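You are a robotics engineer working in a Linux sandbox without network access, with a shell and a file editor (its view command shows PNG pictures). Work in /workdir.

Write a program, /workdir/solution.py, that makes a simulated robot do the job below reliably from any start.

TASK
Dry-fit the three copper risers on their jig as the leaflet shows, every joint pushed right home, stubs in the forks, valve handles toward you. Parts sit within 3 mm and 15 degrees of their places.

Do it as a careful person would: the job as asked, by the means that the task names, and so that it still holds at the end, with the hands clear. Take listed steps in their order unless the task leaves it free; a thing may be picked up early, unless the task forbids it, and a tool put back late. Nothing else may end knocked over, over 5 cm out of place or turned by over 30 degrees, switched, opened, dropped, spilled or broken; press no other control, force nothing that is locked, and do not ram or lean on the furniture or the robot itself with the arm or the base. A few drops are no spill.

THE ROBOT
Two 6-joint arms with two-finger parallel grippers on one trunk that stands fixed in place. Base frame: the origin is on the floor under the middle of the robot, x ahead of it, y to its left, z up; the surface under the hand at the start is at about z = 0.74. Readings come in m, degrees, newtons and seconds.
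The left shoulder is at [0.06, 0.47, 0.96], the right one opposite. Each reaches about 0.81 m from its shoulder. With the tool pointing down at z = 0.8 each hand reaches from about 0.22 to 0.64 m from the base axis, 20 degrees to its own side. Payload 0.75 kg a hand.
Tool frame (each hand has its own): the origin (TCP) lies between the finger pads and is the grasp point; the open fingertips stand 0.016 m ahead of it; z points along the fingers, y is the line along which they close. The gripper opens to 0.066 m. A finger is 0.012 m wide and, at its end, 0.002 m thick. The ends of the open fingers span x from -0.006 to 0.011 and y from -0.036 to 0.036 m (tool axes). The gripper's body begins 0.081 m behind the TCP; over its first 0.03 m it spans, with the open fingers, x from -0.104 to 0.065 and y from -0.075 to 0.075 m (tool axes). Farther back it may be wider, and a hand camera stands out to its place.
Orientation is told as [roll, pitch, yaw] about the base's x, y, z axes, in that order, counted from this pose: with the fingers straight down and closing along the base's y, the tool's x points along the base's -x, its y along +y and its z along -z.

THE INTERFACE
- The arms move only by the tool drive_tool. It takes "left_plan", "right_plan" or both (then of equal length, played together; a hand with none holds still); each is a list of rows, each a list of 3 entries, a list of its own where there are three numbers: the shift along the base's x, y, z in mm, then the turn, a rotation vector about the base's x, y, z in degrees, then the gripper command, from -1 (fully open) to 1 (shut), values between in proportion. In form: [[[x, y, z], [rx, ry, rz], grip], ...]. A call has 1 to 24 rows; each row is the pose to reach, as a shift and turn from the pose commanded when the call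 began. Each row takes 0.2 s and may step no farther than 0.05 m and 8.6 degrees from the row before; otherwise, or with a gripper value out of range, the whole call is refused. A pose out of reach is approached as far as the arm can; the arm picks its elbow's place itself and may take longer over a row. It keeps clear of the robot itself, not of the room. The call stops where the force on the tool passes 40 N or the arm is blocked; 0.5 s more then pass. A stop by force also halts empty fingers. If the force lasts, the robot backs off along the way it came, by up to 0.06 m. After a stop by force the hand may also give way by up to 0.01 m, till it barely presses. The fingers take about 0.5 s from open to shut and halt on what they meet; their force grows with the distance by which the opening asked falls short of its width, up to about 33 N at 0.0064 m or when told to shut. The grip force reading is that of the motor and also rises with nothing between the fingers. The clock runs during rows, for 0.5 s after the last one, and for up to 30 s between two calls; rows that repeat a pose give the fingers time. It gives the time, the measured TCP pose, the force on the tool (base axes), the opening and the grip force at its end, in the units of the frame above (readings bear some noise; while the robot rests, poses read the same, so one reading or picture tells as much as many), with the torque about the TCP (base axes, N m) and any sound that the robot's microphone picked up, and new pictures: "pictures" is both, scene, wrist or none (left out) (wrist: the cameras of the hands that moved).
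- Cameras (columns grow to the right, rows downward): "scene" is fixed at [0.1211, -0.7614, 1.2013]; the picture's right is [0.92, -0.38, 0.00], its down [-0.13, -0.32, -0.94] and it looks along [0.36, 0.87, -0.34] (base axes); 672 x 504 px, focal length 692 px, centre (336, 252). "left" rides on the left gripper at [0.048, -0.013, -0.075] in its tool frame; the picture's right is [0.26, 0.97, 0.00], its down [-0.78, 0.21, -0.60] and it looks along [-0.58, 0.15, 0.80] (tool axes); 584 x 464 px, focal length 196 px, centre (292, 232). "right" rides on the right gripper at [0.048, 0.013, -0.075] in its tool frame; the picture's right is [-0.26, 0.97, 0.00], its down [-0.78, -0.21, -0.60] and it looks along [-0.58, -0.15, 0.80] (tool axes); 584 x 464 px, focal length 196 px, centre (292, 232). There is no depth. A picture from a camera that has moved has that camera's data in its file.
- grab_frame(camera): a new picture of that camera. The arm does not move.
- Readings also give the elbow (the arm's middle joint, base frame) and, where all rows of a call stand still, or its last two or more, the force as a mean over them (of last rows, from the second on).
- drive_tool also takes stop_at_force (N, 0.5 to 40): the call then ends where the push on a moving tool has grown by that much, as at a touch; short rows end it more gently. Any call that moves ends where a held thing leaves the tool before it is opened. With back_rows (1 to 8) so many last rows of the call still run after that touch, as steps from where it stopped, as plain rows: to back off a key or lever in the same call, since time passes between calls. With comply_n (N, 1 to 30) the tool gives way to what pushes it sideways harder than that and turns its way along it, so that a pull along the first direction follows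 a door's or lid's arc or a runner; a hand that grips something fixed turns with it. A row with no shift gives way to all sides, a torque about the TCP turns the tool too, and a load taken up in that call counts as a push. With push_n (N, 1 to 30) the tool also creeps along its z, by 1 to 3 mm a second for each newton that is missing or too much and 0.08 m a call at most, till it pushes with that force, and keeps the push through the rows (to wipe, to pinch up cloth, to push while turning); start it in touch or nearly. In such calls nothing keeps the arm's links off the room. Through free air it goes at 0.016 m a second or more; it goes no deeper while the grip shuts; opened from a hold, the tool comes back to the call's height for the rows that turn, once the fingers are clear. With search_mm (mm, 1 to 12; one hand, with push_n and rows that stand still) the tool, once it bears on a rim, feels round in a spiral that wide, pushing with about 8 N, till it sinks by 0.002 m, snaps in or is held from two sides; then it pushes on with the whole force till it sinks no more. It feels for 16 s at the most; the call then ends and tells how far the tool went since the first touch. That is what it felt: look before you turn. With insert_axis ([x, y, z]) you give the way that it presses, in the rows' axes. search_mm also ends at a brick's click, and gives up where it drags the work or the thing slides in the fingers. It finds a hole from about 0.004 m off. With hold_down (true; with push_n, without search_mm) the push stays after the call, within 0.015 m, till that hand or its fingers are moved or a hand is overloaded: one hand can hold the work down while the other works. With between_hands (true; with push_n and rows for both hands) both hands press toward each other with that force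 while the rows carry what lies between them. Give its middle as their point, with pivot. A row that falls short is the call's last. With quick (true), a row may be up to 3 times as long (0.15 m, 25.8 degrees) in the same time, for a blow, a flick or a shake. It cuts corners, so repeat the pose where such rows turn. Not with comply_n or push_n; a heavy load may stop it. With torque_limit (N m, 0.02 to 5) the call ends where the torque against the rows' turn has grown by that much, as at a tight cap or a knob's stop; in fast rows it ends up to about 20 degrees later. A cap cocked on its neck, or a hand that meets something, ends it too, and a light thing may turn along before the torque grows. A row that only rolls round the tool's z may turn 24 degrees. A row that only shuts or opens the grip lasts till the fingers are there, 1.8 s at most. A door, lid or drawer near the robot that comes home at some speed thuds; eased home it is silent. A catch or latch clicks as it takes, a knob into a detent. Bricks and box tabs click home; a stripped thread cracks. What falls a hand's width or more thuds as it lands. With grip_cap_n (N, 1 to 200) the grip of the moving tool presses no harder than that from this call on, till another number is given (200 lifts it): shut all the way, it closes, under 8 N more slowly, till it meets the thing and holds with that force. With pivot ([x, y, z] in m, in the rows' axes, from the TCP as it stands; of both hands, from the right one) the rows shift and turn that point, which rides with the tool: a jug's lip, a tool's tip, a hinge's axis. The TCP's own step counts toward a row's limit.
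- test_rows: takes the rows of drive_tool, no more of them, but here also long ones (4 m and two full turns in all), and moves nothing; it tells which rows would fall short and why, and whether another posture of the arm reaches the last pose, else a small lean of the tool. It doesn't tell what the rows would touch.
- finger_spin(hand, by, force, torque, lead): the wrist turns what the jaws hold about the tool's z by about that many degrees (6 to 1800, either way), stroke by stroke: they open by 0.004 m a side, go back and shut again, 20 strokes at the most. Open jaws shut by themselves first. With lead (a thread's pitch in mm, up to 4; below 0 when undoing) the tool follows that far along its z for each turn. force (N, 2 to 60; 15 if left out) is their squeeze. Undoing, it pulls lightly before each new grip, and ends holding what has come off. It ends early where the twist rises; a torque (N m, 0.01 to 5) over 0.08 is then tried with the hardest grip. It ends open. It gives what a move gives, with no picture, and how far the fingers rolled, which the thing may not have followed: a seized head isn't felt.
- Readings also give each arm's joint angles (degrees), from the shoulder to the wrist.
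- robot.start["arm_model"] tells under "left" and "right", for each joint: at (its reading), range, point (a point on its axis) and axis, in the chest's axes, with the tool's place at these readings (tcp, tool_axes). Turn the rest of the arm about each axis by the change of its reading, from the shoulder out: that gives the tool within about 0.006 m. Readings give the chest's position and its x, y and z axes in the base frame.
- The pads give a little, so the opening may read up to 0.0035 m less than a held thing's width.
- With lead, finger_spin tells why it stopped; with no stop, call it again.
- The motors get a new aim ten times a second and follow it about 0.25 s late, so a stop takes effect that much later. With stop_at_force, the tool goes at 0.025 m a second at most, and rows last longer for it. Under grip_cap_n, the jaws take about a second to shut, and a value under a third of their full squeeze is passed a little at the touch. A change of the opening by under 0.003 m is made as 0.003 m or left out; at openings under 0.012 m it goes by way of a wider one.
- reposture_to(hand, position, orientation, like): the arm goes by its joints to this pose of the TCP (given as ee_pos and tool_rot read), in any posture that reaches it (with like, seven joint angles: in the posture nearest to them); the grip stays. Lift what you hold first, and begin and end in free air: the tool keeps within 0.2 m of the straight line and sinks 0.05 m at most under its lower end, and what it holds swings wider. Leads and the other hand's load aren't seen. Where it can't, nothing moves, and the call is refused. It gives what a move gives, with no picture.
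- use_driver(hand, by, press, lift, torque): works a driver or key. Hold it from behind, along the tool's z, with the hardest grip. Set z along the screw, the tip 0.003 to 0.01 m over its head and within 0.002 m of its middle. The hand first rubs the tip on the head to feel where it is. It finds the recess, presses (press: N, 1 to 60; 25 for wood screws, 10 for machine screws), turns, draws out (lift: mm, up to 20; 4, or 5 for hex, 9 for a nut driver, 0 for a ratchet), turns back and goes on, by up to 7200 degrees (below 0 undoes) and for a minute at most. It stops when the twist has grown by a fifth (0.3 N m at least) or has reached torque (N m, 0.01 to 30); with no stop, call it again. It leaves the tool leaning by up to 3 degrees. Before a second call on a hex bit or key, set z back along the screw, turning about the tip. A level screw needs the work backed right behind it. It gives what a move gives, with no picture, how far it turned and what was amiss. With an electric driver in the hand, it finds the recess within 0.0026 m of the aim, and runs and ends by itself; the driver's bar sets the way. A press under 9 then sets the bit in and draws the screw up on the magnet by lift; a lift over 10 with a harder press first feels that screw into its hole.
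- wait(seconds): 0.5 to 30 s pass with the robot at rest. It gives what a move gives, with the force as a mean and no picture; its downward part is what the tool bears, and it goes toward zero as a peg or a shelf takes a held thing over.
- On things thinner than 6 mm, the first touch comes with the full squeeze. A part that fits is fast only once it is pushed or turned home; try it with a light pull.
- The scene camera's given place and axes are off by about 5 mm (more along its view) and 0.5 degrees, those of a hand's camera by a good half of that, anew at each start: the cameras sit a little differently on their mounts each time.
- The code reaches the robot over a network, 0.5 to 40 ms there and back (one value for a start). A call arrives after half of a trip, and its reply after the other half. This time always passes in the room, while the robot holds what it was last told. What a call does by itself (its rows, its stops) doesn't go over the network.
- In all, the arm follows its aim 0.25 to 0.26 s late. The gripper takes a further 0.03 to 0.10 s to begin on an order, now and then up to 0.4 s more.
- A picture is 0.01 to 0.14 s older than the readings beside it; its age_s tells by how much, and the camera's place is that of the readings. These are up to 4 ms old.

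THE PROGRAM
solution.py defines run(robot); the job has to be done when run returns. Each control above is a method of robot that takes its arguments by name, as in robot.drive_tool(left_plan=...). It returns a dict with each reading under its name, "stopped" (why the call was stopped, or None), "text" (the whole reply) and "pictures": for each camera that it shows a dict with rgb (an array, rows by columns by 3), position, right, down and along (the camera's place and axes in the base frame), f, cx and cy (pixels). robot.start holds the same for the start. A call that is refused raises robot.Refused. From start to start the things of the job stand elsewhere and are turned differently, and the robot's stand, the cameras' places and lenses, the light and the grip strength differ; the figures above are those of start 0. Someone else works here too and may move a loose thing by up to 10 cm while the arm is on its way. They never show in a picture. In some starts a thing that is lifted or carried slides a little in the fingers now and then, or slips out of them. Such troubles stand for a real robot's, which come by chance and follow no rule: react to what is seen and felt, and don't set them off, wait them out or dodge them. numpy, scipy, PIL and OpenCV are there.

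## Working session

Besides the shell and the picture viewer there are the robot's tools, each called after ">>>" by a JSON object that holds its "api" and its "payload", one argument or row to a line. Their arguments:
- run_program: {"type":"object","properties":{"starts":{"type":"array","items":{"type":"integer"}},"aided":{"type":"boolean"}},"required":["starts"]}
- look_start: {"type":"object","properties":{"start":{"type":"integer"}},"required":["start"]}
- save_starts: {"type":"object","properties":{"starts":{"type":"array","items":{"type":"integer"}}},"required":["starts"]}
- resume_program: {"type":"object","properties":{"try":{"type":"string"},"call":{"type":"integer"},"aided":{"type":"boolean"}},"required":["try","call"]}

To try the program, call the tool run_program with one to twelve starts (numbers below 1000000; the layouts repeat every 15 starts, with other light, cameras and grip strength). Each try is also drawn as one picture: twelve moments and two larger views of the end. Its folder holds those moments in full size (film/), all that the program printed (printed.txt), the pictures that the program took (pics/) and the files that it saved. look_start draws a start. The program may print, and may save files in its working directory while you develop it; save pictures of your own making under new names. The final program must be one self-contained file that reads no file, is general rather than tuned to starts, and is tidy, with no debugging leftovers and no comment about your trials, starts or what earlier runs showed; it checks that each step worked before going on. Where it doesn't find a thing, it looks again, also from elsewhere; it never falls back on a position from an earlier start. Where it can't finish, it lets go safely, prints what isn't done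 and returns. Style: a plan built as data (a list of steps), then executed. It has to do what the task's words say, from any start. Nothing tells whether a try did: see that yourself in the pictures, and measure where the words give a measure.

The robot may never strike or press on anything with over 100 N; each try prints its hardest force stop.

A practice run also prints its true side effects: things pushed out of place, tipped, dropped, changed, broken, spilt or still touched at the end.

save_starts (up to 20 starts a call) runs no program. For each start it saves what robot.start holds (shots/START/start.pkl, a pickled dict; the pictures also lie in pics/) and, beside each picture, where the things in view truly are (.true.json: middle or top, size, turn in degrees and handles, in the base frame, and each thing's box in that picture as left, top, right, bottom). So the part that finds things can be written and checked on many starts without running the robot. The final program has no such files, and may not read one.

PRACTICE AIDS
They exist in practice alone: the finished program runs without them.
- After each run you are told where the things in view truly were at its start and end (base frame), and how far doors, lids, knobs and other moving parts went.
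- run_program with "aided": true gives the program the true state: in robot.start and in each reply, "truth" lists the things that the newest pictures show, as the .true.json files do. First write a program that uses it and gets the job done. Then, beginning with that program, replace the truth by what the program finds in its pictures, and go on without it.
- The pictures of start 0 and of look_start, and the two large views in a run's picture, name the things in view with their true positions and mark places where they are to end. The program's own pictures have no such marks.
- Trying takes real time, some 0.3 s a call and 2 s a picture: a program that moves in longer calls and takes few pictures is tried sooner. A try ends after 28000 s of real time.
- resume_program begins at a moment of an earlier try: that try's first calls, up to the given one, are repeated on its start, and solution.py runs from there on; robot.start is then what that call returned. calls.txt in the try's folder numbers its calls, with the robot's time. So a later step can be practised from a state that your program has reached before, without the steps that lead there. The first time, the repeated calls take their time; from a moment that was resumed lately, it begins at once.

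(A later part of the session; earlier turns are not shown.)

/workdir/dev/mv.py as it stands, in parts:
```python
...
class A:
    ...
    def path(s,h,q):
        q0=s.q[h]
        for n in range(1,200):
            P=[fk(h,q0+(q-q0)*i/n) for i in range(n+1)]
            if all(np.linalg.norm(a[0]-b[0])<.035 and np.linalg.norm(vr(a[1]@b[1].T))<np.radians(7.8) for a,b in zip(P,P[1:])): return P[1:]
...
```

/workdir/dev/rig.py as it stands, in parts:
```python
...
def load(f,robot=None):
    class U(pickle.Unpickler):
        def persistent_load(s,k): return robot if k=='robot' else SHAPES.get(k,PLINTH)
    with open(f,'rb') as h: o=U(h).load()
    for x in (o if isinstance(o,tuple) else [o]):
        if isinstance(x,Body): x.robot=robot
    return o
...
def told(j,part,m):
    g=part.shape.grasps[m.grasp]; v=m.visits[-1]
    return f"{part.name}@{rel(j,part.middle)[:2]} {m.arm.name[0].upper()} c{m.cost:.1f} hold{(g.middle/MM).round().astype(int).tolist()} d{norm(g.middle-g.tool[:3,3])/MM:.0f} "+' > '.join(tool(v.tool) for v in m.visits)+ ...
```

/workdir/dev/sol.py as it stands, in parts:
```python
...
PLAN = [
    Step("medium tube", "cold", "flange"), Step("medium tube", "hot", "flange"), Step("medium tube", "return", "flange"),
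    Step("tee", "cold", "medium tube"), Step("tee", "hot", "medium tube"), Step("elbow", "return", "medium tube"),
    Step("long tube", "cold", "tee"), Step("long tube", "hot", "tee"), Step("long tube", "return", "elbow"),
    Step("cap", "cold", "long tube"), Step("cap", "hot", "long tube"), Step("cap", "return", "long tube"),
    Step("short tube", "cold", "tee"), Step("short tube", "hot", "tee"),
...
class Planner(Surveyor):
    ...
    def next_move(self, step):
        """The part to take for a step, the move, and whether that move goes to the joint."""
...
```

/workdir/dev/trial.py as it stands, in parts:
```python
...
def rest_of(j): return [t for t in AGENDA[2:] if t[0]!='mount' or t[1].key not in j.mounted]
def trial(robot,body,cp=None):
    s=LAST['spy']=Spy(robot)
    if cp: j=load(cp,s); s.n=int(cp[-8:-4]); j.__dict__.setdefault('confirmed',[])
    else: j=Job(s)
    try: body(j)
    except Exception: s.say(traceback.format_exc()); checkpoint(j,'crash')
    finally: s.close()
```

```bash
cd /workdir; cat src/g_job.py; cat src/f_plan.py
```

```text
# ---------------------------------------------------------------- the plan

class Step(namedtuple("Step", "part riser base")):
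    """A part goes on a riser, into or onto its base."""

    @property
    def key(self):
        return self.riser, self.part

    @property
    def below(self):
        return self.riser, self.base

    def __str__(self):
        return f"{self.part} of the {self.riser} riser"


PLAN = [
    Step("medium tube", "cold", "flange"), Step("medium tube", "hot", "flange"), Step("medium tube", "return", "flange"),
    Step("tee", "cold", "medium tube"), Step("tee", "hot", "medium tube"), Step("elbow", "return", "medium tube"),
    Step("long tube", "cold", "tee"), Step("long tube", "hot", "tee"), Step("long tube", "return", "elbow"),
    Step("cap", "cold", "long tube"), Step("cap", "hot", "long tube"), Step("cap", "return", "long tube"),
    Step("short tube", "cold", "tee"), Step("short tube", "hot", "tee"),
    Step("blue valve", "cold", "short tube"), Step("red valve", "hot", "short tube"),
    Step("arrester", "cold", "blue valve"), Step("arrester", "hot", "red valve"),
]

AGENDA = ([("survey",), ("make_room",)] + [("mount", step) for step in PLAN]
          + [("review", step) for step in PLAN if step.part in ("cap", "blue valve", "red valve", "arrester")])

# First views of the left hand (x, y, z in cm; azimuth, tilt, roll in degrees); the right hand mirrors them.
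SURVEY = [(34, 18, 93, -30, 5, 0), (45, 27, 93, 20, 30, -60), (42, 14, 93, 5, 55, 0), (36, -2, 93, -20, 40, -40),
          (52, 8, 94, -15, 58, -150), (54, 22, 94, 10, 50, -160), (43, 2, 93, -55, 35, 120), (33, 8, 93, -50, 15, 90),
          (50, 8, 93, -85, 60, 0), (44, 0, 96, -75, 80, -20)]
# Stretches of the bench to look over, from the jig (mm), and the room that things not yet seen may take.
ZONES = [(-230, 290), (-210, 150), (-70, 140), (-40, 270), (70, 220), (60, 50), (40, -170), (-200, -170), (-190, 0)]
UNSEEN = Shape(box((200, 900), (-900, 900), (700, 860), False),
               Hull([(x, y, z) for x, z in ((560, 740), (900, 740), (900, 1100), (770, 1100)) for y in (-900, 900)], False))
CLUTTER = Shape(box((-312, 200), (-400, 400), (-BOARD, 66), False))


def review_below(step):
    """The task of looking at the part that takes a step's part, unless that is a flange."""
    return [("review", other) for other in PLAN if other.key == step.below]


def is_level(T):
    return abs(T[2, 2]) < 0.5


def ring(radius, z=0):
    return turn(2, np.arange(6) * np.pi / 3)[:, :, 0] * radius + z * Z


# ---------------------------------------------------------------- knowing the bench

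class Surveyor(Body):
    """Keeps the map: the fixtures, the loose parts, and the mounted ones with their places, by riser and name."""

    def __init__(self, robot):
        super().__init__(robot)
        self.fixtures, self.loose, self.mounted, self.places = [Thing("bench", UNSEEN, np.eye(4))], [], {}, {}
        self.confirmed = []

    def things(self, *but):
        return [thing for thing in [*self.fixtures, *self.mounted.values(), *self.loose] if thing not in but]

    def go(self, arm, *goals):
        """Move to the first of these postures to which there is a clear way."""
        for q in goals * 3:
            path = route(arm, q, self.things(arm.held) + self.other(arm).things())
            if path is not None:
                return self.move({arm: path})
        raise NoWay(f"the {arm.name} arm finds no clear way")

    def park(self, *arms):
        """Bring arms to their rest. If one is hemmed in by the other, that goes first."""
        for arm in arms:
            if np.abs(arm.q - PARK).max() > 5 * DEG:
                try:
                    self.go(arm, PARK)
                except NoWay:
                    self.go(self.other(arm), PARK)
                    self.go(arm, PARK)

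    def look(self, arm):
        return View(self.robot.grab_frame(camera=arm.name)["pictures"][arm.name], arm, self.other(arm))

    def photograph(self):
        """The first pictures, each time from a slightly different height."""
        self.move({arm: PARK for arm in self.arms})
        views, lift = [], RNG.uniform(0, 1.5)
        for arm in self.arms:
            for x, y, z, azimuth, tilt, roll in SURVEY:
                R = leaning(-arm.sign * azimuth * DEG, tilt * DEG, -arm.sign * roll * DEG)
                self.go(arm, arm.solve(frame(R, np.array([x, -arm.sign * y, z + lift]) / 100)))
                views.append(self.look(arm))
            self.park(arm)
        return views

    def furnish(self, jig, points):
        self.jig, self.bench = Thing("jig", JIG, jig), jig @ shift(-BOARD * MM * Z)
        self.fixtures = [Thing("bench", BENCH, jig), self.jig, Thing("plinth", PLINTH, np.eye(4)),
                         Thing("leaflet", LEAFLET, find_leaflet(points, jig))]
        self.fixtures += [Thing("furniture", shape, jig) for shape in (RACK, CRADLE, *NEIGHBOURS)]
        for riser, place in FLANGES.items():
            self.places[riser, "flange"] = jig @ place
            self.mounted[riser, "flange"] = Thing("flange", FLANGE, self.places[riser, "flange"])
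        for part, riser, base in PLAN:
            self.places[riser, part] = self.places[riser, base] @ outlet(base, part)
        self.landmarks = [self.jig, *self.mounted.values()]

    def missing(self):
        have = Counter(thing.name for thing in self.things())
        return list((Counter(step.part for step in PLAN) - have).elements())

    def scout(self, spots, slant):
        """Look down on spots of the bench, each from a direction taken by chance."""
        views, clutter = [], Thing("clutter", CLUTTER, self.jig.T)
        self.fixtures.append(clutter)
        for spot in spots:
            arm, wish = self.left if spot[1] > 0 else self.right, unit(Z + slant * ring(1)[RNG.integers(6)])
            try:
                self.park(self.other(arm))
                self.go(arm, *viewpoints(arm, spot + ring(70 * MM), self.things(), self.things(clutter),
                                         lambda way: 8 * (1 - way @ wish), (0.16, 0.25)))
                views.append(self.look(arm))
            except Trouble:
                continue
        self.fixtures.remove(clutter)
        return views

    def search(self, views=(), near=None):
        """Find the missing parts: near a spot, if there is one to suspect, then all over the bench."""
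        views, zones = list(views), apply(self.bench, np.c_[ZONES, np.full(len(ZONES), 10)] * MM)
        rounds = [(zones, 0.2, near is not None), (zones, 0.7, near is not None), (zones, 0.7, True)]
        if near is not None:
            rounds[1] = rounds[0]
            rounds[0] = (np.r_[near[:2], BENCH_HEIGHT + 10 * MM] + ring(50 * MM)[[0, 2, 3, 5]], 0.5, True)
        for spots, slant, anyhow in rounds:
            views += self.scout(spots, slant)
            chart = Chart(views, self.jig.T)
            self.loose = [part for part in self.loose if not chart.lacks(part)]
            self.loose += find_parts(chart, self.missing(), self.things(), anyhow)
            if not self.missing():
                break
        self.park(*self.arms)

    def survey(self):
        views = self.photograph()
        points = calibrate(self.arms, views)
        self.furnish(find_jig(views), points)
        self.search(views)


# ---------------------------------------------------------------- choosing what to do

class Planner(Surveyor):
    """Finds grasps, and places on the bench to change them."""

    def station(self, part, poses, way, built, **options):
        fixed = self.fixtures[1:] + [thing for thing in built or self.mounted.values() if thing is not part]
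        return Station(part.shape, poses, way, self.bench, fixed, [thing for thing in self.loose if thing is not part], **options)

    def resting(self, part, T, built=None, skews=(0,)):
        """The station of a part that rests at T."""
        kind, spins = part.shape, np.zeros(1)
        poses = shift(max(-apply(inv(self.bench) @ T, kind.skin)[:, 2].min(), 0) * Z) @ T @ kind.likenesses
        if kind.spins_freely(T):
            spins, skews = np.arange(0, 360, 10) * DEG, (0,)
        elif kind.round:
            spins = np.add.outer((0, 180), np.arange(-20, 21, 10) if len(skews) > 1 else (-10, 0, 10)).ravel() * DEG
            poses = poses @ frame(turn(2, np.arctan2(poses[:, 2, 1], poses[:, 2, 0])))
        poses = (poses[:, None] @ frame(turn(2, spins))).reshape(-1, 4, 4)
        poses, skews = np.tile(poses, (len(skews), 1, 1)), np.repeat(skews, len(poses)) * DEG
        return self.station(part, poses, [15 * MM * Z, 45 * MM * Z], built, skews=skews, costs=7 * np.abs(skews))

    def source(self, part, built=None):
        """The station of a loose part. A tube that lies far off may be taken askew where it has room to swing."""
        skews, others = [0], self.things(part)
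        far = min(norm(part.middle - arm.shoulder) for arm in self.arms) > 0.64
        for skew in (-45, -30, -15, 15, 30, 45) if far and "tube" in part.name else ():
            swung = Thing("", part.shape, frame(turn(2, 0.6 * skew * DEG), part.middle + 2 * MM * Z) @ shift(-part.middle) @ part.T)
            skews += [skew] * (not overlap(swung, others, 2 * MM))
        return self.resting(part, part.T, built, skews)

    def target(self, part, step, built=None):
        """The station at a step's joint. A stub comes down into its fork, and the jaws close level on what lies level."""
        place = self.places[step.key]
        poses = place @ frame(turn(2, np.arange(0, 360, 6) * DEG if part.shape.round else np.zeros(1)))
        axis, up = place[:3, 2] * MM, self.bench[:3, 2] * MM
        if not is_level(place):
            return self.station(part, poses, [-axis, 14 * axis, 28 * axis], built, care=4)
        way = [-6 * axis, 17 * axis, 18 * axis + 24 * up if step.part == "long tube" else 28 * axis]
        return self.station(part, poses, way, built, costs=(20 if step.part == "long tube" else 3) * poses[:, 2, 1] ** 2, care=4)

    def built_before(self, step):
        """The flanges and the parts that are to be in place before a step."""
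        return self.landmarks[1:] + [Thing(name, KINDS[name], self.places[riser, name]) for name, riser, _ in PLAN[:PLAN.index(step)]]

    def free_spots(self, part, shunned):
        """Roomy spots in front of the jig, off the sweep of the shunned visits: to the left, in the middle and to the right."""
        x, y = grid(np.arange(-270, -140, 10), np.arange(-220, 290, 10))
        spots = apply(self.bench, np.c_[x, y, 0 * x] * MM)
        room = np.min([thing.shape.distance(apply(inv(thing.T), spots + 5 * MM * Z)) for thing in self.things(part)[1:]]
                      + [norm((spots[:, None] + 40 * MM * Z - visit.sweep) * (1, 1, 0.6)).min(1) - 25 * MM for visit in shunned]
                      + [(x + 330) * MM], 0)
        merit = np.minimum(room, norm(part.shape.half) + 45 * MM) - 0.1 * np.abs(spots[:, 0] - 0.38)
        sides = np.digitize(spots[:, 1], (-0.06, 0.08)) + 9 * (room < norm(part.shape.half) + 8 * MM)
        return [spots[sides == side][merit[sides == side].argmax()] for side in range(3) if side in sides]

    def stages(self, part, built=None, shunned=()):
        """The stations where a part may be set down."""
        rests = part.shape.rests[:2 if abs(part.T[2, 2]) < 0.9 or part.name == "tee" else 1]
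        return [self.resting(part, frame(self.bench[:3, :3] @ turn(2, yaw * DEG), spot) @ rest, built)
                for spot in self.free_spots(part, shunned) for rest in rests
                for yaw in range(0, 1 if part.shape.spins_freely(rest) else 180 if "tube" in part.name else 360, 20)]

    def staging(self, part, step, limit=np.inf, shunned=()):
        """The best move that sets a part down where it can be taken for its step, or failing that, anywhere."""
        kind, built = part.shape, self.built_before(step)
        source, stages, target = self.source(part), self.stages(part, built, shunned), self.target(part, step, built)
        onward, best = [(target, kind.joining)] + ([] if limit < np.inf else [(None, 0)]), None
        if not choose_grasp(self.arms, [source], kind.carrying, limit):
            return None
        for goal, merit in onward:
            bounds = [bound(self.arms, [source, stage], kind.carrying) + (goal and bound(self.arms, [stage, goal], merit) or 0)
                      for stage in stages]
            for i in np.argsort(bounds)[:12]:
                if bounds[i] < limit:
                    second = choose_grasp(self.arms, [stages[i], goal], merit, limit) if goal else Move(20, None, None, None)
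                    first = second and choose_grasp(self.arms, [source, stages[i]], kind.carrying, limit - second.cost)
                    if first:
                        best = first._replace(cost=first.cost + second.cost)
                        limit = best.cost
            if best:
                return best
        return None

    def next_move(self, step):
        """The part to take for a step, the move, and whether that move goes to the joint."""
        parts = [part for part in self.loose if part.name == step.part]
        if not parts:
            raise Missing(f"no {step.part} is to be found")
        target, best, limit = self.target(parts[0], step), None, np.inf
        for part in parts:
            target = self.target(part, step) if self.crowds_jig(part) or self.crowds_jig(parts[0]) else target
            move = choose_grasp(self.arms, [self.source(part), target], part.shape.joining, limit)
            if move:
                best, limit = (part, move, True), move.cost
        ideal = choose_grasp(self.arms, [target], parts[0].shape.joining)
        if not ideal:
            raise Trouble(f"no hand can reach the {step.riser} riser with a {step.part}")
        for part in parts:
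            move = limit - DETOUR > ideal.cost + 1.5 and self.staging(part, step, limit - DETOUR)
            if move:
                best, limit = (part, move, False), move.cost + DETOUR
        if not best:
            raise Trouble(f"no hand can take a {step.part}")
        return best

    def crowds_jig(self, part):
        x, y, _ = apply(inv(self.jig.T), part.middle)
        return x > -0.14 and abs(y) < 0.3

    def last_use(self, part):
        return [step for step in PLAN if step.part == part.name][-1]

    def shut_in(self, part):
        """Whether the risers will make a part much harder to take by the time it is needed."""
        now, later = (choose_grasp(self.arms, [self.source(part, built)], part.shape.carrying)
                      for built in (None, self.built_before(self.last_use(part))))
        return bool(now) and (not later or later.cost > now.cost + 2)


# ---------------------------------------------------------------- planning

BERTH = 14 * MM
GAPE = 11 * MM
BACK_OFF = 40 * MM
CLEARING, DETOUR = 9, 4


def route(arm, goal, things):
    """Postures that lead to the goal clear of the things: the shortest sound path through a random road map."""
    ends = np.array([arm.q, goal])
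    tips, opening = arm.pose(ends)[:, :3, 3], max(arm.width, 0)
    leeway = clearance(arm.movers(ends, opening), things, BERTH) - 1.5 * MM

    def sound(q):
        need = (leeway + 0.15 * norm(arm.pose(q)[:, None, :3, 3] - tips)).min(1).clip(max=BERTH - 2 * MM)
        return clearance(arm.movers(q, opening), things, BERTH) >= need

    def between(a, b):
        travel = norm(np.diff(arm.pose(np.linspace(a, b, 6))[:, :3, 3], axis=0)).sum() + 0.12 * np.abs(b - a)[3:].max()
        return np.linspace(a, b, int(travel / (9 * MM)) + 2)

    if sound(between(*ends)).all():
        return between(*ends)[1:]
    share = np.clip(RNG.uniform(-0.4, 1.4, (240, 1)), 0, 1)
    share = np.clip(share + RNG.normal(size=(240, 6)) * share * (1 - share), 0, 1)
    T = arm.pose(ends[0] + share * (ends[1] - ends[0]))
    up, back, inward = RNG.uniform(0, 1, (3, 240, 1)) ** 2 * np.array([0.22, 0.12, 0.16])[:, None, None]
    nodes = arm.solve(shift(up * Z - back * T[:, :3, 2] + inward * unit(arm.shoulder - T[:, :3, 3]) * (1, 1, 0)) @ T)
    nodes = np.vstack([nodes[np.isfinite(strain(nodes))], PARK])
    nodes = np.vstack([ends, nodes[sound(nodes)]])
    lengths = norm((nodes[:, None] - nodes) * (0.5, 0.5, 0.35, 0.15, 0.2, 0.1)) + 0.02
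    lengths[0, 1] = lengths[1, 0] = 0
    checked = set()
    for _ in range(150):
        previous, path = dijkstra(lengths, indices=1, return_predecessors=True)[1], [0]
        if previous[0] < 0:
            break
        while path[-1] != 1:
            path.append(previous[path[-1]])
        for edge in set(zip(path, path[1:])) - checked:
            if sound(between(*nodes[list(edge)])).all():
                checked.add(edge)
            else:
                lengths[edge] = lengths[edge[::-1]] = 0
                lengths[list(edge)] *= 1.02
        if checked.issuperset(zip(path, path[1:])):
            return np.vstack([between(nodes[a], nodes[b])[1:] for a, b in zip(path, path[1:])])
    return None


class Station:
    """Where a part is taken or left: the poses it may have there, and the shifts by which it comes and goes.

    A pose may cost something, and may have a skew: the jaws then shut askew and swing the part round the hold.
    `fixed` things must not be touched; `movable` ones can be cleared away first, at a price.
    `care` prices a stretched arm, which moves less exactly.
    """

    def __init__(self, kind, poses, way, bench, fixed, movable, costs=0.0, skews=0.0, care=0):
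        self.kind, self.poses, self.way, self.bench, self.fixed, self.movable = kind, poses, way, bench, fixed, movable
        self.care = care
        self.costs, self.skews, self.tables = costs + np.zeros(len(poses)), skews + np.zeros(len(poses)), {}

    def tools(self, grasps, poses):
        """Tool frames and the jaws' openings, for pairs of grasp and pose numbers."""
        grasps, skews, poses = self.kind.grasps[grasps], self.skews[poses], self.poses[poses]
        T = poses @ grasps.tool
        if skews.any():
            holds = placed(poses, grasps.middle)
            T = frame(turn(2, skews), holds) @ shift(-holds) @ T
        return T, (grasps.width + 11 * MM * np.abs(np.sin(skews))) / np.cos(skews) + GAPE

    def stops(self, grasps, poses):
        """The same on the whole way in and out."""
        T, openings = self.tools(grasps, poses)
        return (np.vstack([T @ shift(-back * BACK_OFF * Z) for back in (0, 0.4, 1)] + [shift(offset) @ T for offset in self.way]),
                np.concatenate([openings] * 3 + [self.kind.grasps.width[grasps]] * len(self.way)))

    @cached_property
    def pairs(self):
        """The pairs of grasp and pose that keep the hand off the bench, their tool frames and their costs."""
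        upward = self.kind.grasps.tool[:, :3, 2] @ self.poses[:, 2, :3].T
        grasps, poses = np.nonzero(upward < 0.35)
        T, openings = self.tools(grasps, poses)
        height = lowest(inv(self.bench) @ T, openings)
        keep = height > 0
        return grasps[keep], poses[keep], T[keep], (self.costs[poses] + 2 * np.clip(1 - height / (4 * MM), 0, 1) ** 2)[keep]

    def table(self, arm):
        """Cost of each grasp at each pose, by reach alone at first, and which have been checked for room."""
        if arm not in self.tables:
            grasps, poses, T, costs = self.pairs
            near = norm(T[:, :3, 3] - HAND * T[:, :3, 2] - arm.shoulder) < UPPER + FORE
            cost = np.full((len(self.kind.grasps), len(self.poses)), np.inf)
            q = arm.solve(T[near])
            cost[grasps[near], poses[near]] = costs[near] + strain(q) + self.care * (25 * DEG / (q[:, 2] - CRANK)) ** 2
            self.tables[arm] = cost, np.zeros(cost.shape, bool)
        return self.tables[arm]

    def check(self, arm, grasps):
        """Add the cost of the way and of tight room to the best poses of some grasps."""
        cost, checked = self.table(arm)
        grasps, poses = np.repeat(grasps, min(3, len(self.poses))), np.argsort(cost[grasps], 1, "stable")[:, :3].ravel()
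        fresh = ~checked[grasps, poses] & np.isfinite(cost[grasps, poses])
        grasps, poses = grasps[fresh], poses[fresh]
        if fresh.any():
            T, openings = self.stops(grasps, poses)
            q = arm.solve(T)
            strains, movers = strain(q).reshape(-1, len(grasps)), arm.movers(np.nan_to_num(q), openings, False)
            cost[grasps, poses] += strains.max(0) - strains[0] + 6 * np.clip(np.nan_to_num(
                np.ptp(q.reshape(-1, len(grasps), 6), axis=0).max(1)) - 35 * DEG, 0, None)
            for things, least, price in ((self.fixed, -2 * MM, np.inf), (self.movable, MM, CLEARING)):
                room = clearance(movers, things, 7 * MM).reshape(-1, len(grasps)).min(0)
                cost[grasps, poses] += np.where(room > least, 5 * (1 - room / (7 * MM)) ** 3, price)
            checked[grasps, poses] = True


class Visit:
    """A hand's call at a station: the part's pose, the tool's frame, the jaws' opening, its sweep and what lies in it."""

    def __init__(self, station, arm, grasp, pose):
        pair = np.array([grasp]), np.array([pose])
        (self.tool,), (self.opening,) = station.tools(*pair)
        T, openings = station.stops(*pair)
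        movers = arm.movers(arm.solve(T), openings, False)
        self.pose, self.way = station.poses[pose], station.way
        self.sweep = np.vstack([placed(frames[:, None], shape.bunches.mean(1)).reshape(-1, 3) for shape, frames in movers])
        self.blockers = [thing for thing in station.movable if clearance(movers, [thing], 2 * MM).min() <= 1 * MM]


Move = namedtuple("Move", "cost arm grasp visits")


def bound(arms, stations, merit):
    return min((merit + sum(station.table(arm)[0].min(1) for station in stations)).min() for arm in arms)


def choose_grasp(arms, stations, merit, limit=np.inf):
    """The cheapest arm and grasp that serve all the stations, if cheaper than the limit."""
    best = None
    for arm in sorted(arms, key=lambda arm: bound([arm], stations, merit)):
        tables = [station.table(arm) for station in stations]
        while True:
            total = merit + sum(cost.min(1) for cost, _ in tables)
            order = np.argsort(total)[:min(16, (total < limit).sum())]
            if not len(order):
                break
            grasp = order[0]
            poses = [cost[grasp].argmin() for cost, _ in tables]
            unchecked = [station for station, (_, checked), pose in zip(stations, tables, poses) if not checked[grasp, pose]]
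            if not unchecked:
                visits = [Visit(station, arm, grasp, pose) for station, pose in zip(stations, poses)]
                limit, best = total[grasp], Move(total[grasp], arm, grasp, visits)
                break
            unchecked[0].check(arm, order)
    return best


def viewpoints(arm, probes, things, screens, taste, distances, count=50000):
    """Postures from which the camera sees the probes well, the best first. `taste` prices the directions toward the eye."""
    spot, lens = probes.mean(0), twisted(arm.lens, arm.mount)
    way, far = unit(RNG.normal(size=(count, 3))), np.exp(RNG.uniform(*np.log(distances), count))
    eyes = spot + way * far[:, None]
    R = leaning(*RNG.uniform((-180, 0, -180), (180, 105, 180), (count, 3)).T * DEG)
    sight = lens[:3, :3] @ unit(np.c_[RNG.uniform(-0.8, 0.8, count), RNG.uniform(-0.8, 0.2, count), np.ones(count)]).T
    R = swing((R @ sight.T[..., None])[..., 0], -way) @ R
    T = frame(R, eyes - R @ lens[:3, 3])
    q = arm.solve(T)
    cost = strain(q) + taste(way) + (far / distances[0]) ** 2 + 0.15 * norm(np.nan_to_num(q) - arm.q)
    order, found = np.argsort(cost)[:np.isfinite(cost).sum()], []
    for batch in np.array_split(order[:2400], 16):
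        if not len(batch) or len(found) > 3 and cost[batch[0]] > min(found)[0]:
            break
        room = clearance(arm.movers(q[batch], arm.width), things, 25 * MM)
        batch, room = batch[room > 10 * MM], room[room > 10 * MM]
        local = placed(inv(T[batch])[:, None], probes)
        unseen = (hidden(probes + 0 * local, eyes[batch, None], screens) | hidden(local, lens[:3, 3], fingers(arm.width), 3 * MM)
                  | (np.abs(project(lens, 1, local)) > (1.3, 1.05)).any(-1))
        found += zip(cost[batch] + 8 * unseen.mean(1) + (1 - room / (25 * MM)) ** 2, batch)
    return [q[i] for _, i in sorted(found)[:4]]
```

```bash
cd /workdir; cat > tmp/m1.py <<'E'
import sys; sys.path.insert(0,'/workdir/dev')
from rig import *
import resource
j=load('/workdir/runs/038_start0/cp0635.pkl')
print([p.name for p in j.loose], list(j.mounted))
import trial
print([ (t[0],str(t[1])) for t in trial.rest_of(j)])
t=time.time()
w,m,d=j.next_move(PLAN[14]); print(told(j,w,m),d,time.time()-t,resource.getrusage(0).ru_maxrss/1e3)
E
OMP_NUM_THREADS=1 python3 tmp/m1.py
```

```text
bash:  7719 Killed                     OMP_NUM_THREADS=1 python3 tmp/m1.py
```

```bash
cd /workdir; (ulimit -v 2500000; OMP_NUM_THREADS=1 python3 -u tmp/m1.py 2>&1 | tail -30 | cut -c1-220)
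```

```text
['arrester', 'blue valve', 'arrester', 'red valve'] [('hot', 'flange'), ('cold', 'flange'), ('return', 'flange'), ('cold', 'medium tube'), ('hot', 'medium tube'), ('return', 'medium tube'), ('cold', 'tee'), ('hot', 'tee'
[('mount', 'blue valve of the cold riser'), ('mount', 'red valve of the hot riser'), ('mount', 'arrester of the cold riser'), ('mount', 'arrester of the hot riser'), ('review', 'cap of the cold riser'), ('review', 'cap o
Traceback (most recent call last):
  File "/workdir/tmp/m1.py", line 9, in <module>
    w,m,d=j.next_move(PLAN[14]); print(told(j,w,m),d,time.time()-t,resource.getrusage(0).ru_maxrss/1e3)
          ~~~~~~~~~~~^^^^^^^^^^
  File "/workdir/dev/sol.py", line 1576, in next_move
    move = choose_grasp(self.arms, [self.source(part), target], part.shape.joining, limit)
                                                                ^^^^^^^^^^^^^^^^^^
  File "/workdir/dev/sol.py", line 439, in joining
    grasps = self.grasps
             ^^^^^^^^^^^
  File "/workdir/dev/sol.py", line 427, in grasps
    grasps = grasps[clearance(movers, [Thing("", self, np.eye(4))], 3 * MM) > need * MM]
                    ~~~~~~~~~^^^^^^^^^^^^^^^^^^^^^^^^^^^^^^^^^^^^^^^^^^^^^^
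  File "/workdir/dev/sol.py", line 350, in clearance
    np.minimum.at(room, i, shape.distance(points.reshape(-1, 3)).reshape(-1, 20).min(1) - pads[k])
                           ~~~~~~~~~~~~~~^^^^^^^^^^^^^^^^^^^^^^^
  File "/workdir/dev/sol.py", line 304, in distance
    return np.min([s.distance(points) for s in self.solids], axis=0)
                   ~~~~~~~~~~^^^^^^^^
  File "/workdir/dev/sol.py", line 248, in distance
    return (self.planes[:, :3] @ points.T + self.planes[:, 3:]).max(0)
            ~~~~~~~~~~~~~~~~~~~^~~~~~~~~~
numpy._core._exceptions._ArrayMemoryError: Unable to allocate 1.66 GiB for an array with shape (62, 3598820) and data type float64
```

```bash
cd /workdir; cat src/b_shapes.py
```

```text
# ---------------------------------------------------------------- solids
# A solid tells its distance from points, whether it hides them, its surface, and its outline as seen from an eye.

GLINT = 0.2 * MM  # polished sides mirror what lies behind them, and so look this much thinner


class Rod:
    """A cylinder from a to b. `lines` names its visible edges: s sides, a and b rims, A and B bores."""

    def __init__(self, a, b, diameter, lines="sab", bore=0):
        self.a, self.b, self.lines = np.array(a) * MM, np.array(b) * MM, lines
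        self.radius, self.bore, self.length = diameter * MM / 2, bore * MM / 2, norm(self.b - self.a)
        self.axis = unit(self.b - self.a)
        self.across = np.linalg.svd(self.axis[None])[2][1:]
        self.corners = np.vstack([end + self.radius * self.ring(1, 0.4) for end in (self.a, self.b)])

    def ring(self, radius, step):
        t = np.linspace(0, 2 * np.pi, max(8, int(2 * np.pi * radius / step)), endpoint=False)
        return np.c_[np.cos(t), np.sin(t)] @ self.across

    def surface(self, step):
        ring = self.ring(self.radius, step)
        return np.vstack([c + self.radius * ring for c in np.linspace(self.a, self.b, int(self.length / step) + 2)]
                         + [c + self.radius / 2 * ring[::2] for c in (self.a, self.b)])

    def distance(self, points):
        d = points - self.a
        along = d @ self.axis
        side = np.sqrt(np.maximum(np.einsum("ij,ij->i", d, d) - along ** 2, 0)) - self.radius
        end = np.abs(along - self.length / 2) - self.length / 2
        return np.minimum(np.maximum(side, end), 0) + np.sqrt(np.maximum(side, 0) ** 2 + np.maximum(end, 0) ** 2)

    def hides(self, points, eye, grow):
        o, d = points - self.a, eye - points
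        o_along, d_along = o @ self.axis, d @ self.axis + 1e-12
        o, d = o - o_along[..., None] * self.axis, d - d_along[..., None] * self.axis
        a, b, c = (d * d).sum(-1) + 1e-15, (o * d).sum(-1), (o * o).sum(-1) - (self.radius + grow) ** 2
        root = np.sqrt(np.maximum(b * b - a * c, 0))
        t0, t1 = (-grow - o_along) / d_along, (self.length + grow - o_along) / d_along
        enter = np.maximum((-b - root) / a, np.minimum(t0, t1))
        leave = np.minimum((-b + root) / a, np.maximum(t0, t1))
        return np.maximum(enter, 0) < np.minimum(leave, 1)

    def outline(self, eye, step):
        """Pairs of points on the edges and the edges' directions there."""
        toward = eye - self.a - (eye - self.a) @ self.axis * self.axis
        if "s" in self.lines and norm(toward) > 1.2 * self.radius:
            c, toward = self.radius / norm(toward), unit(toward)
            n = max(2, int(self.length / step))
            spine = self.a + np.outer((np.arange(n) + 0.5) / n, self.b - self.a)
            for sign in (1, -1):
                out = c * toward + sign * np.sqrt(1 - c * c) * np.cross(self.axis, toward)
                yield spine + (self.radius - GLINT) * out, np.tile(self.axis, (n, 1))
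        for key in self.lines.replace("s", ""):
            radius = self.radius if key.islower() else self.bore
            ring = self.ring(radius, step)
            yield (self.a if key in "aA" else self.b) + radius * ring, np.cross(self.axis, ring)


class Hull:
    """The convex hull of some corners. It shows its sharp edges and its silhouette."""

    def __init__(self, corners, lines=True, sharp=40 * DEG):
        self.corners, self.lines = np.array(corners, float) * MM, lines
        hull = ConvexHull(self.corners)
        self.planes, self.faces = np.unique(hull.equations.round(7), axis=0), self.corners[hull.simplices]
        folds = [(np.delete(hull.simplices[i], k), (i, j)) for i, others in enumerate(hull.neighbors)
                 for k, j in enumerate(others) if i < j and hull.equations[i, :3] @ hull.equations[j, :3] < 0.999]
        ends, sides = np.moveaxis(folds, 1, 0)
        self.edges, self.sides = self.corners[ends], hull.equations[sides]
        self.sharp = angle_between(self.sides[:, 0, :3], self.sides[:, 1, :3]) > sharp

    def surface(self, step):
        u, v = grid(*[np.linspace(0, 1, int(2 * np.ptp(self.corners, axis=0).max() / step) + 2)] * 2)
        points = np.vstack([self.corners] + [np.linspace(a, b, 60) for a, b in self.edges]
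                           + [np.c_[u, v, 1 - u - v][u + v <= 1] @ face for face in self.faces])
        return points[np.unique((points / step).round(), axis=0, return_index=True)[1]]

    def distance(self, points):
        return (self.planes[:, :3] @ points.T + self.planes[:, 3:]).max(0)

    def hides(self, points, eye, grow):
        height = points @ self.planes[:, :3].T + self.planes[:, 3] - grow
        slope = (eye - points) @ self.planes[:, :3].T + 1e-12
        t = -height / slope
        return np.where(slope < 0, t, 0).max(-1).clip(0) < np.where(slope > 0, t, 1).min(-1).clip(max=1)

    def outline(self, eye, step):
        for a, b in self.edges[self.sharp | ((self.sides @ np.r_[eye, 1]).prod(1) < 0)] if self.lines else ():
            n = round(norm(b - a) / step)
            if n:
                yield a + np.outer((np.arange(n) + 0.5) / n, b - a), np.tile(unit(b - a), (n, 1))


def box(xs, ys, zs, lines=True):
    return Hull(list(itertools.product(xs, ys, zs)), lines)


def cushion(xs, ys, zs, radius):
    """A box with rounded edges."""
    inner = np.array(list(itertools.product(*[(low + radius, high - radius) for low, high in (xs, ys, zs)])))
    ball = unit(np.array([d for d in itertools.product((-1.0, 0, 1), repeat=3) if 0 < np.count_nonzero(d) < 3]))
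    return Hull((inner[:, None] + radius * ball).reshape(-1, 3), sharp=np.pi)


def upright(z0, z1, diameter, lines="sab", bore=0):
    return Rod((0, 0, z0), (0, 0, z1), diameter, lines, bore)


def lathe(profile, sides=16):
    """A smooth solid through rings given as (height, diameter)."""
    return Hull([turn(2, 2 * np.pi * i / sides) @ (0, d / 2, z) for z, d in profile for i in range(sides)], sharp=55 * DEG)


class Shape:
    """A union of solids. When it moves, points `step` mm apart stand for it and keep `pad` mm of extra room."""

    def __init__(self, *solids, step=4, pad=0):
        self.solids, self.step, self.pad = solids, step * MM, pad * MM
        corners = np.vstack([s.corners for s in solids])
        self.middle, self.half = (corners.min(0) + corners.max(0)) / 2, np.ptp(corners, axis=0) / 2

    @cached_property
    def skin(self):
        points = np.vstack([s.surface(self.step) for s in self.solids])
        return points[self.distance(points) > -0.5 * MM]

    @cached_property
    def bunches(self):
        bunches = [self.skin]
        while len(bunches[0]) > 20:
            bunches = [half for b in bunches for half in np.array_split(b[b[:, np.ptp(b, axis=0).argmax()].argsort()], 2)]
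        return np.array([np.resize(b, (20, 3)) for b in bunches])

    def distance(self, points):
        return np.min([s.distance(points) for s in self.solids], axis=0)

    def hides(self, T, points, eye, grow):
        back = inv(T)
        points, eye = apply(back, points), apply(back, eye)
        near = norm(np.cross(self.middle - eye, unit(points - eye))) < norm(self.half) + 3 * MM
        if near.any():
            eye = np.broadcast_to(eye, points.shape)[near]
            near[near] = np.any([s.hides(points[near], eye, grow) for s in self.solids], axis=0)
        return near

    def outline(self, T, eye, step):
        eye = apply(inv(T), eye)
        points, directions = zip(*[line for s in self.solids for line in s.outline(eye, step)])
        return apply(T, np.vstack(points)), np.vstack(directions) @ T[:3, :3].T


class Thing:
    """A shape at a place."""

    def __init__(self, name, shape, T):
        self.name, self.shape, self.T = name, shape, T

    @property
    def middle(self):
        return apply(self.T, self.shape.middle)


def clearance(movers, things, enough):
    """How far, up to `enough`, shapes stay from the things. `movers` pairs each shape with its frames."""
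    frames = np.stack([T for _, T in movers], 1)
    owner = np.repeat(np.arange(len(movers)), [len(shape.bunches) for shape, _ in movers])
    bunches, pads = np.vstack([shape.bunches for shape, _ in movers]), np.array([s.pad for s, _ in movers])[owner]
    radii = norm(bunches - bunches.mean(1, keepdims=True)).max(1) + pads
    centres = np.hstack([shape.bunches.mean(1) @ np.swapaxes(T[:, :3, :3], 1, 2) + T[:, None, :3, 3] for shape, T in movers])
    room = np.full(len(frames), enough)
    for thing in things if len(frames) else ():
        back, shape = inv(thing.T), thing.shape
        local = apply(back, centres.reshape(-1, 3)).reshape(centres.shape)
        x, y, z = np.moveaxis(np.abs(local - shape.middle) - shape.half, -1, 0)
        i, k = np.nonzero((np.maximum(np.maximum(x, y), z) - radii < room[:, None]) & (room[:, None] > -5 * MM))
        if len(i):
            close = shape.distance(local[i, k]) - radii[k] < room[i]
            i, k = i[close], k[close]
            T = back @ frames[i, owner[k]]
            points = bunches[k] @ np.swapaxes(T[:, :3, :3], 1, 2) + T[:, None, :3, 3]
            np.minimum.at(room, i, shape.distance(points.reshape(-1, 3)).reshape(-1, 20).min(1) - pads[k])
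    return room


def overlap(part, things, by):
    points = apply(part.T, np.vstack([part.shape.skin] + [solid.corners.mean(0) for solid in part.shape.solids]))
    return any(thing.shape.distance(apply(inv(thing.T), points)).min() < -by for thing in things
               if norm(thing.middle - part.middle) < norm(thing.shape.half) + norm(part.shape.half))


def hidden(points, eye, things, grow=0):
    return np.any([t.shape.hides(t.T, points, eye, grow) for t in things] + [np.zeros(points.shape[:-1], bool)], axis=0)


# ---------------------------------------------------------------- the gripper (tool frame, mm)

FINGERS = [Shape(Hull([(x * k, sign * y, z) for k in (1, -1) for x, ys, z in (
    (5.3, (0.8, 3), 16), (28, (6.6, 27), -50), (20, (8, 27), -76)) for y in ys])) for sign in (1, -1)]
PALM = Shape(box((-25, 25), (-75, 75), (-100, -76)), box((25, 65), (-28, 28), (-105, -68)),
             box((-110, -25), (-22, 22), (-140, -85)), box((-35, 35), (-40, 40), (-235, -100)), step=11, pad=4)
FOREARM = Shape(Rod((0, 0, 0), (-300, 0, 0), 70), step=22, pad=10)
OPEN = 0.066
EYE, GAZE = np.array([48, 0, -75]) * MM, np.array([-0.59, 0, 0.81])


def hand(T, opening):
    """The gripper's shapes with their frames."""
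    return [(PALM, T)] + [(finger, T @ shift(np.multiply.outer(opening, side * Y / 2)))
                          for finger, side in zip(FINGERS, (1, -1))]


def fingers(opening):
    return [Thing("finger", shape, T) for shape, T in hand(np.eye(4), opening)[1:]]


def lowest(T, opening):
    """The height of the gripper's lowest corner."""
    palm, finger = np.vstack([s.corners for s in PALM.solids]), np.vstack([f.solids[0].corners for f in FINGERS])
    return T[:, 2, 3] + np.minimum((palm @ T[:, 2, :3].T).min(0) - 2 * PALM.pad,
                                   (finger @ T[:, 2, :3].T).min(0) - np.abs(T[:, 2, 1]) * opening / 2)


# ---------------------------------------------------------------- the kit (mm)

SOCKET, PIPE, BORE, SLEEVE = 12.7, 15.9, 14.0, 17.3
RISERS = {"hot": 80, "cold": 0, "return": -80}
COLLAR, BOARD, LEG = 22, 18, 28.5


class Kind(Shape):
    """A kind of part. Its origin is the middle of the end that goes on first, and it goes on along its -z.

    `holds` are the places to take it by (middle, axis, width, degrees between grasps round the axis),
    `flip` turns it into its own likeness, and `rests` are the ways it stands or lies on the bench.
    """

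    def __init__(self, solids, holds, rests, flip=None, round=True):
        super().__init__(*solids)
        self.holds, self.round = holds, round
        self.likenesses = np.array([np.eye(4)] + ([] if flip is None else [flip]))
        self.rests = [frame(R, -(R @ self.middle) * (1, 1, 0) - Z * (self.skin @ R[2]).min()) for R in rests]

    def spins_freely(self, T):
        """Whether turning the part about the vertical changes nothing."""
        return self.round and abs(T[2, 2]) > 0.9

    @cached_property
    def grasps(self):
        """The ways to hold the part with no other touch: tool frame, width held, and the middle of the hold."""
        rows = []
        for middle, axis, diameter, step in self.holds:
            spin, lean, past = grid(np.arange(0, 360, 360 if self.round else step), np.arange(-170, 181, 10), (2, 8, 12))
            R = swing(Z, axis) @ turn(2, spin * DEG) @ leaning(0, lean * DEG, 0)
            rows += [(T, diameter * MM, middle * MM) for T in frame(R, (middle - R[:, :, 2] * past[:, None]) * MM)]
        grasps = np.rec.array(rows, dtype=[("tool", float, (4, 4)), ("width", float), ("middle", float, 3)])
        for back, wider, need in ((0, 0, -0.3), (0, 10, 2), (15, 10, 2), (30, 10, 2)):
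            movers = hand(grasps.tool @ shift(-back * MM * Z), grasps.width + wider * MM)
            grasps = grasps[clearance(movers, [Thing("", self, np.eye(4))], 3 * MM) > need * MM]
        return grasps

    @cached_property
    def carrying(self):
        """What each grasp costs for carrying: a shallow hold, a hold far from the middle."""
        grasps = self.grasps
        return (norm(grasps.middle - grasps.tool[:, :3, 3]) / (14 * MM)) ** 2 + norm(grasps.middle - self.middle) / (60 * MM)

    @cached_property
    def joining(self):
        """What each grasp costs at a joint: also a long lever, and a poor view of the joint from the hand's camera."""
        grasps = self.grasps
        eyes = placed(grasps.tool, EYE)
        toward = unit(eyes * (1, 1, 0) + 1e-6)
        probes = np.stack([(10 * np.cos(a) * toward + 10 * np.sin(a) * np.cross(Z, toward) + z * Z) * MM
                           for a in (-1.3, 0, 1.3) for z in (3, -5)], 1)
        local = placed(inv(grasps.tool)[:, None], probes)
        unseen = (hidden(local, EYE, fingers(np.median(grasps.width)), 2 * MM) | (angle_between(local - EYE, GAZE) > 47 * DEG)
                  | self.hides(np.eye(4), probes, eyes[:, None], -1.5 * MM))
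        return (self.carrying + norm(grasps.middle) / (18 * MM) + 4 * grasps.tool[:, 2, 1] ** 2
                + 4 * unseen.mean(1) + 3 * unit(eyes)[:, 2] ** 4)


STANDING, LYING, FLAT = np.eye(3), turn(1, np.pi / 2), turn(0, np.pi / 2)


def on_axis(heights, diameter):
    return [(z * Z, Z, diameter, 15) for z in heights]


def end_for_end(length):
    return frame(turn(0, np.pi), length * MM * Z)


def tube(length, rests):
    return Kind([upright(0, length, PIPE, "sabAB", BORE)], on_axis(np.arange(length - 6, 10, -7), PIPE),
                rests, end_for_end(length))


def tee():
    return Kind([upright(0, SOCKET, SLEEVE, "saA", 16), upright(SOCKET, 50 - SOCKET, 16.2, "s"),
                 upright(50 - SOCKET, 50, SLEEVE, "sbB", 16), Rod((0, 0, 25), (SOCKET - 25, 0, 25), 16.2, "s"),
                 Rod((SOCKET - 25, 0, 25), (-25, 0, 25), SLEEVE, "sbB", 16)],
                on_axis((6, 44), SLEEVE) + [(np.array([-19, 0, 25]), X, SLEEVE, 15)], [FLAT, STANDING], end_for_end(50), False)


def elbow():
    t, r = np.linspace(0, np.pi / 2, 5), LEG - SOCKET
    bend = np.c_[r * np.cos(t) - r, 0 * t, SOCKET + r * np.sin(t)]
    return Kind([upright(0, SOCKET, SLEEVE, "saA", 16), Rod((-r, 0, LEG), (-LEG, 0, LEG), SLEEVE, "sbB", 16)]
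                + [Rod(a, b, 16.2, "s") for a, b in zip(bend, bend[1:])],
                on_axis([7], SLEEVE) + [(np.array([7 - LEG, 0, LEG]), X, SLEEVE, 15)], [FLAT],
                frame(np.array([Z, -Y, X]), LEG * MM * (Z - X)), False)


def valve():
    wing = [(x, y * side, 24.5 + z * end) for side in (-1, 1) for end in (-1, 1) for x, y, z in (
        (-18, 2.8, 0), (-21.8, 2.6, 19.4), (-23.6, 2.2, 21), (-32, 2.2, 21), (-34.4, 2.2, 19.8), (-35.3, 2.2, 17), (-33.6, 2.9, 17))]
    return Kind([upright(0, 14, 21.8, "sa"), upright(14, 27.8, 26, "sa"), lathe([(27.8, 29), (36.2, 29)], 6),
                 upright(36.2, 49, 21.8, "sbB", 19.3), cushion((-34, -15.5), (-7, 7), (17.5, 31.5), 1.5), Hull(wing, sharp=np.pi)],
                on_axis((7, 43), 21.8) + on_axis([20], 25.5) + [(np.array([-29, 0, 38]), Z, 5.8, 180)],
                [STANDING, FLAT, FLAT.T], None, False)


def arrester():
    return Kind([upright(0, 23, 15.7, "sa"), lathe([(22, 15), (26, 26.2), (71.2, 26.2), (76, 22.4), (78.5, 12.2), (79.3, 5)], 20)],
                on_axis((33, 42, 51, 60, 66), 26), [STANDING, LYING])


JIG = Shape(box((-80, 35), (-120, 120), (-BOARD, 0)), *[Rod((0, y, 0), (0, y, 4), 48, "b") for y in RISERS.values()],
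            *[box((-50, -46), y + np.array(ys), zs) for y in RISERS.values()
              for ys, zs in (((-14, 14), (0, 79)), ((-14, -9), (79, 93)), ((9, 14), (79, 93)))])
FLANGE = Shape(upright(4, COLLAR, 22.3, "sbB", 16))
FLANGES = {riser: shift(np.array([0, y, 25 - LEG if riser == "return" else 0]) * MM) for riser, y in RISERS.items()}
DEPTHS = {"medium tube": 11.7, "cap": 13.7}
TOPS = {"flange": COLLAR, "medium tube": 65, "long tube": 95, "short tube": 45, "tee": 50, "red valve": 49, "blue valve": 49}
BRANCHES = {"tee": 25, "elbow": LEG}
KINDS = {
    "medium tube": tube(65, [STANDING, LYING]), "long tube": tube(95, [LYING]),
    "short tube": tube(45, [STANDING, LYING]), "tee": tee(), "elbow": elbow(),
    "cap": Kind([upright(0, 14.5, SLEEVE)], on_axis((8, 11), SLEEVE), [STANDING, LYING]),
    "red valve": valve(), "blue valve": valve(), "arrester": arrester(),
}


def depth(part):
    """How deep a part goes into its joint, by its name."""
    return DEPTHS.get(part, SOCKET) * MM


def outlet(base, part):
    """Where a part sits when it is home, in the frame of the one that takes it (both by name)."""
    if part == "long tube":
        return frame(turn(1, -np.pi / 2), np.array([SOCKET - BRANCHES[base], 0, BRANCHES[base]]) * MM)
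    return shift((TOPS[base] * MM - depth(part)) * Z)


# What stands fixed round the jig, in the jig's frame: the bench, the tube rack and cradle, and the next stations.
BENCH_HEIGHT = 0.74
BENCH = Shape(box((-312, 500), (-900, 900), (-60, -BOARD), False))
RACK = Shape(box((-155, 32), (152, 239), (-BOARD, 10)))
RACK_HOLES = shift(np.array([(x, y, -12.5) for x in (-137, -89, -41, 7) for y in (172, 218)]) * MM)
CRADLE = Shape(box((-125, 13), (-218, -160), (-BOARD, -12)))
NEIGHBOURS = [Shape(box(xs, ys, (-BOARD, top), False)) for xs, ys, top in (
    ((-136, -10), (304, 357), 78), ((-10, 50), (304, 357), 28), ((-58, 58), (400, 700), 150), ((-180, -128), (380, 700), 60),
    ((-258, -222), (332, 700), 10), ((-270, -148), (-362, -260), 14), ((-98, 18), (-340, -302), 40), ((-200, 60), (-700, -380), 110))]
PLINTH = Shape(box((-300, 205), (-700, 700), (0, 840), False))
```

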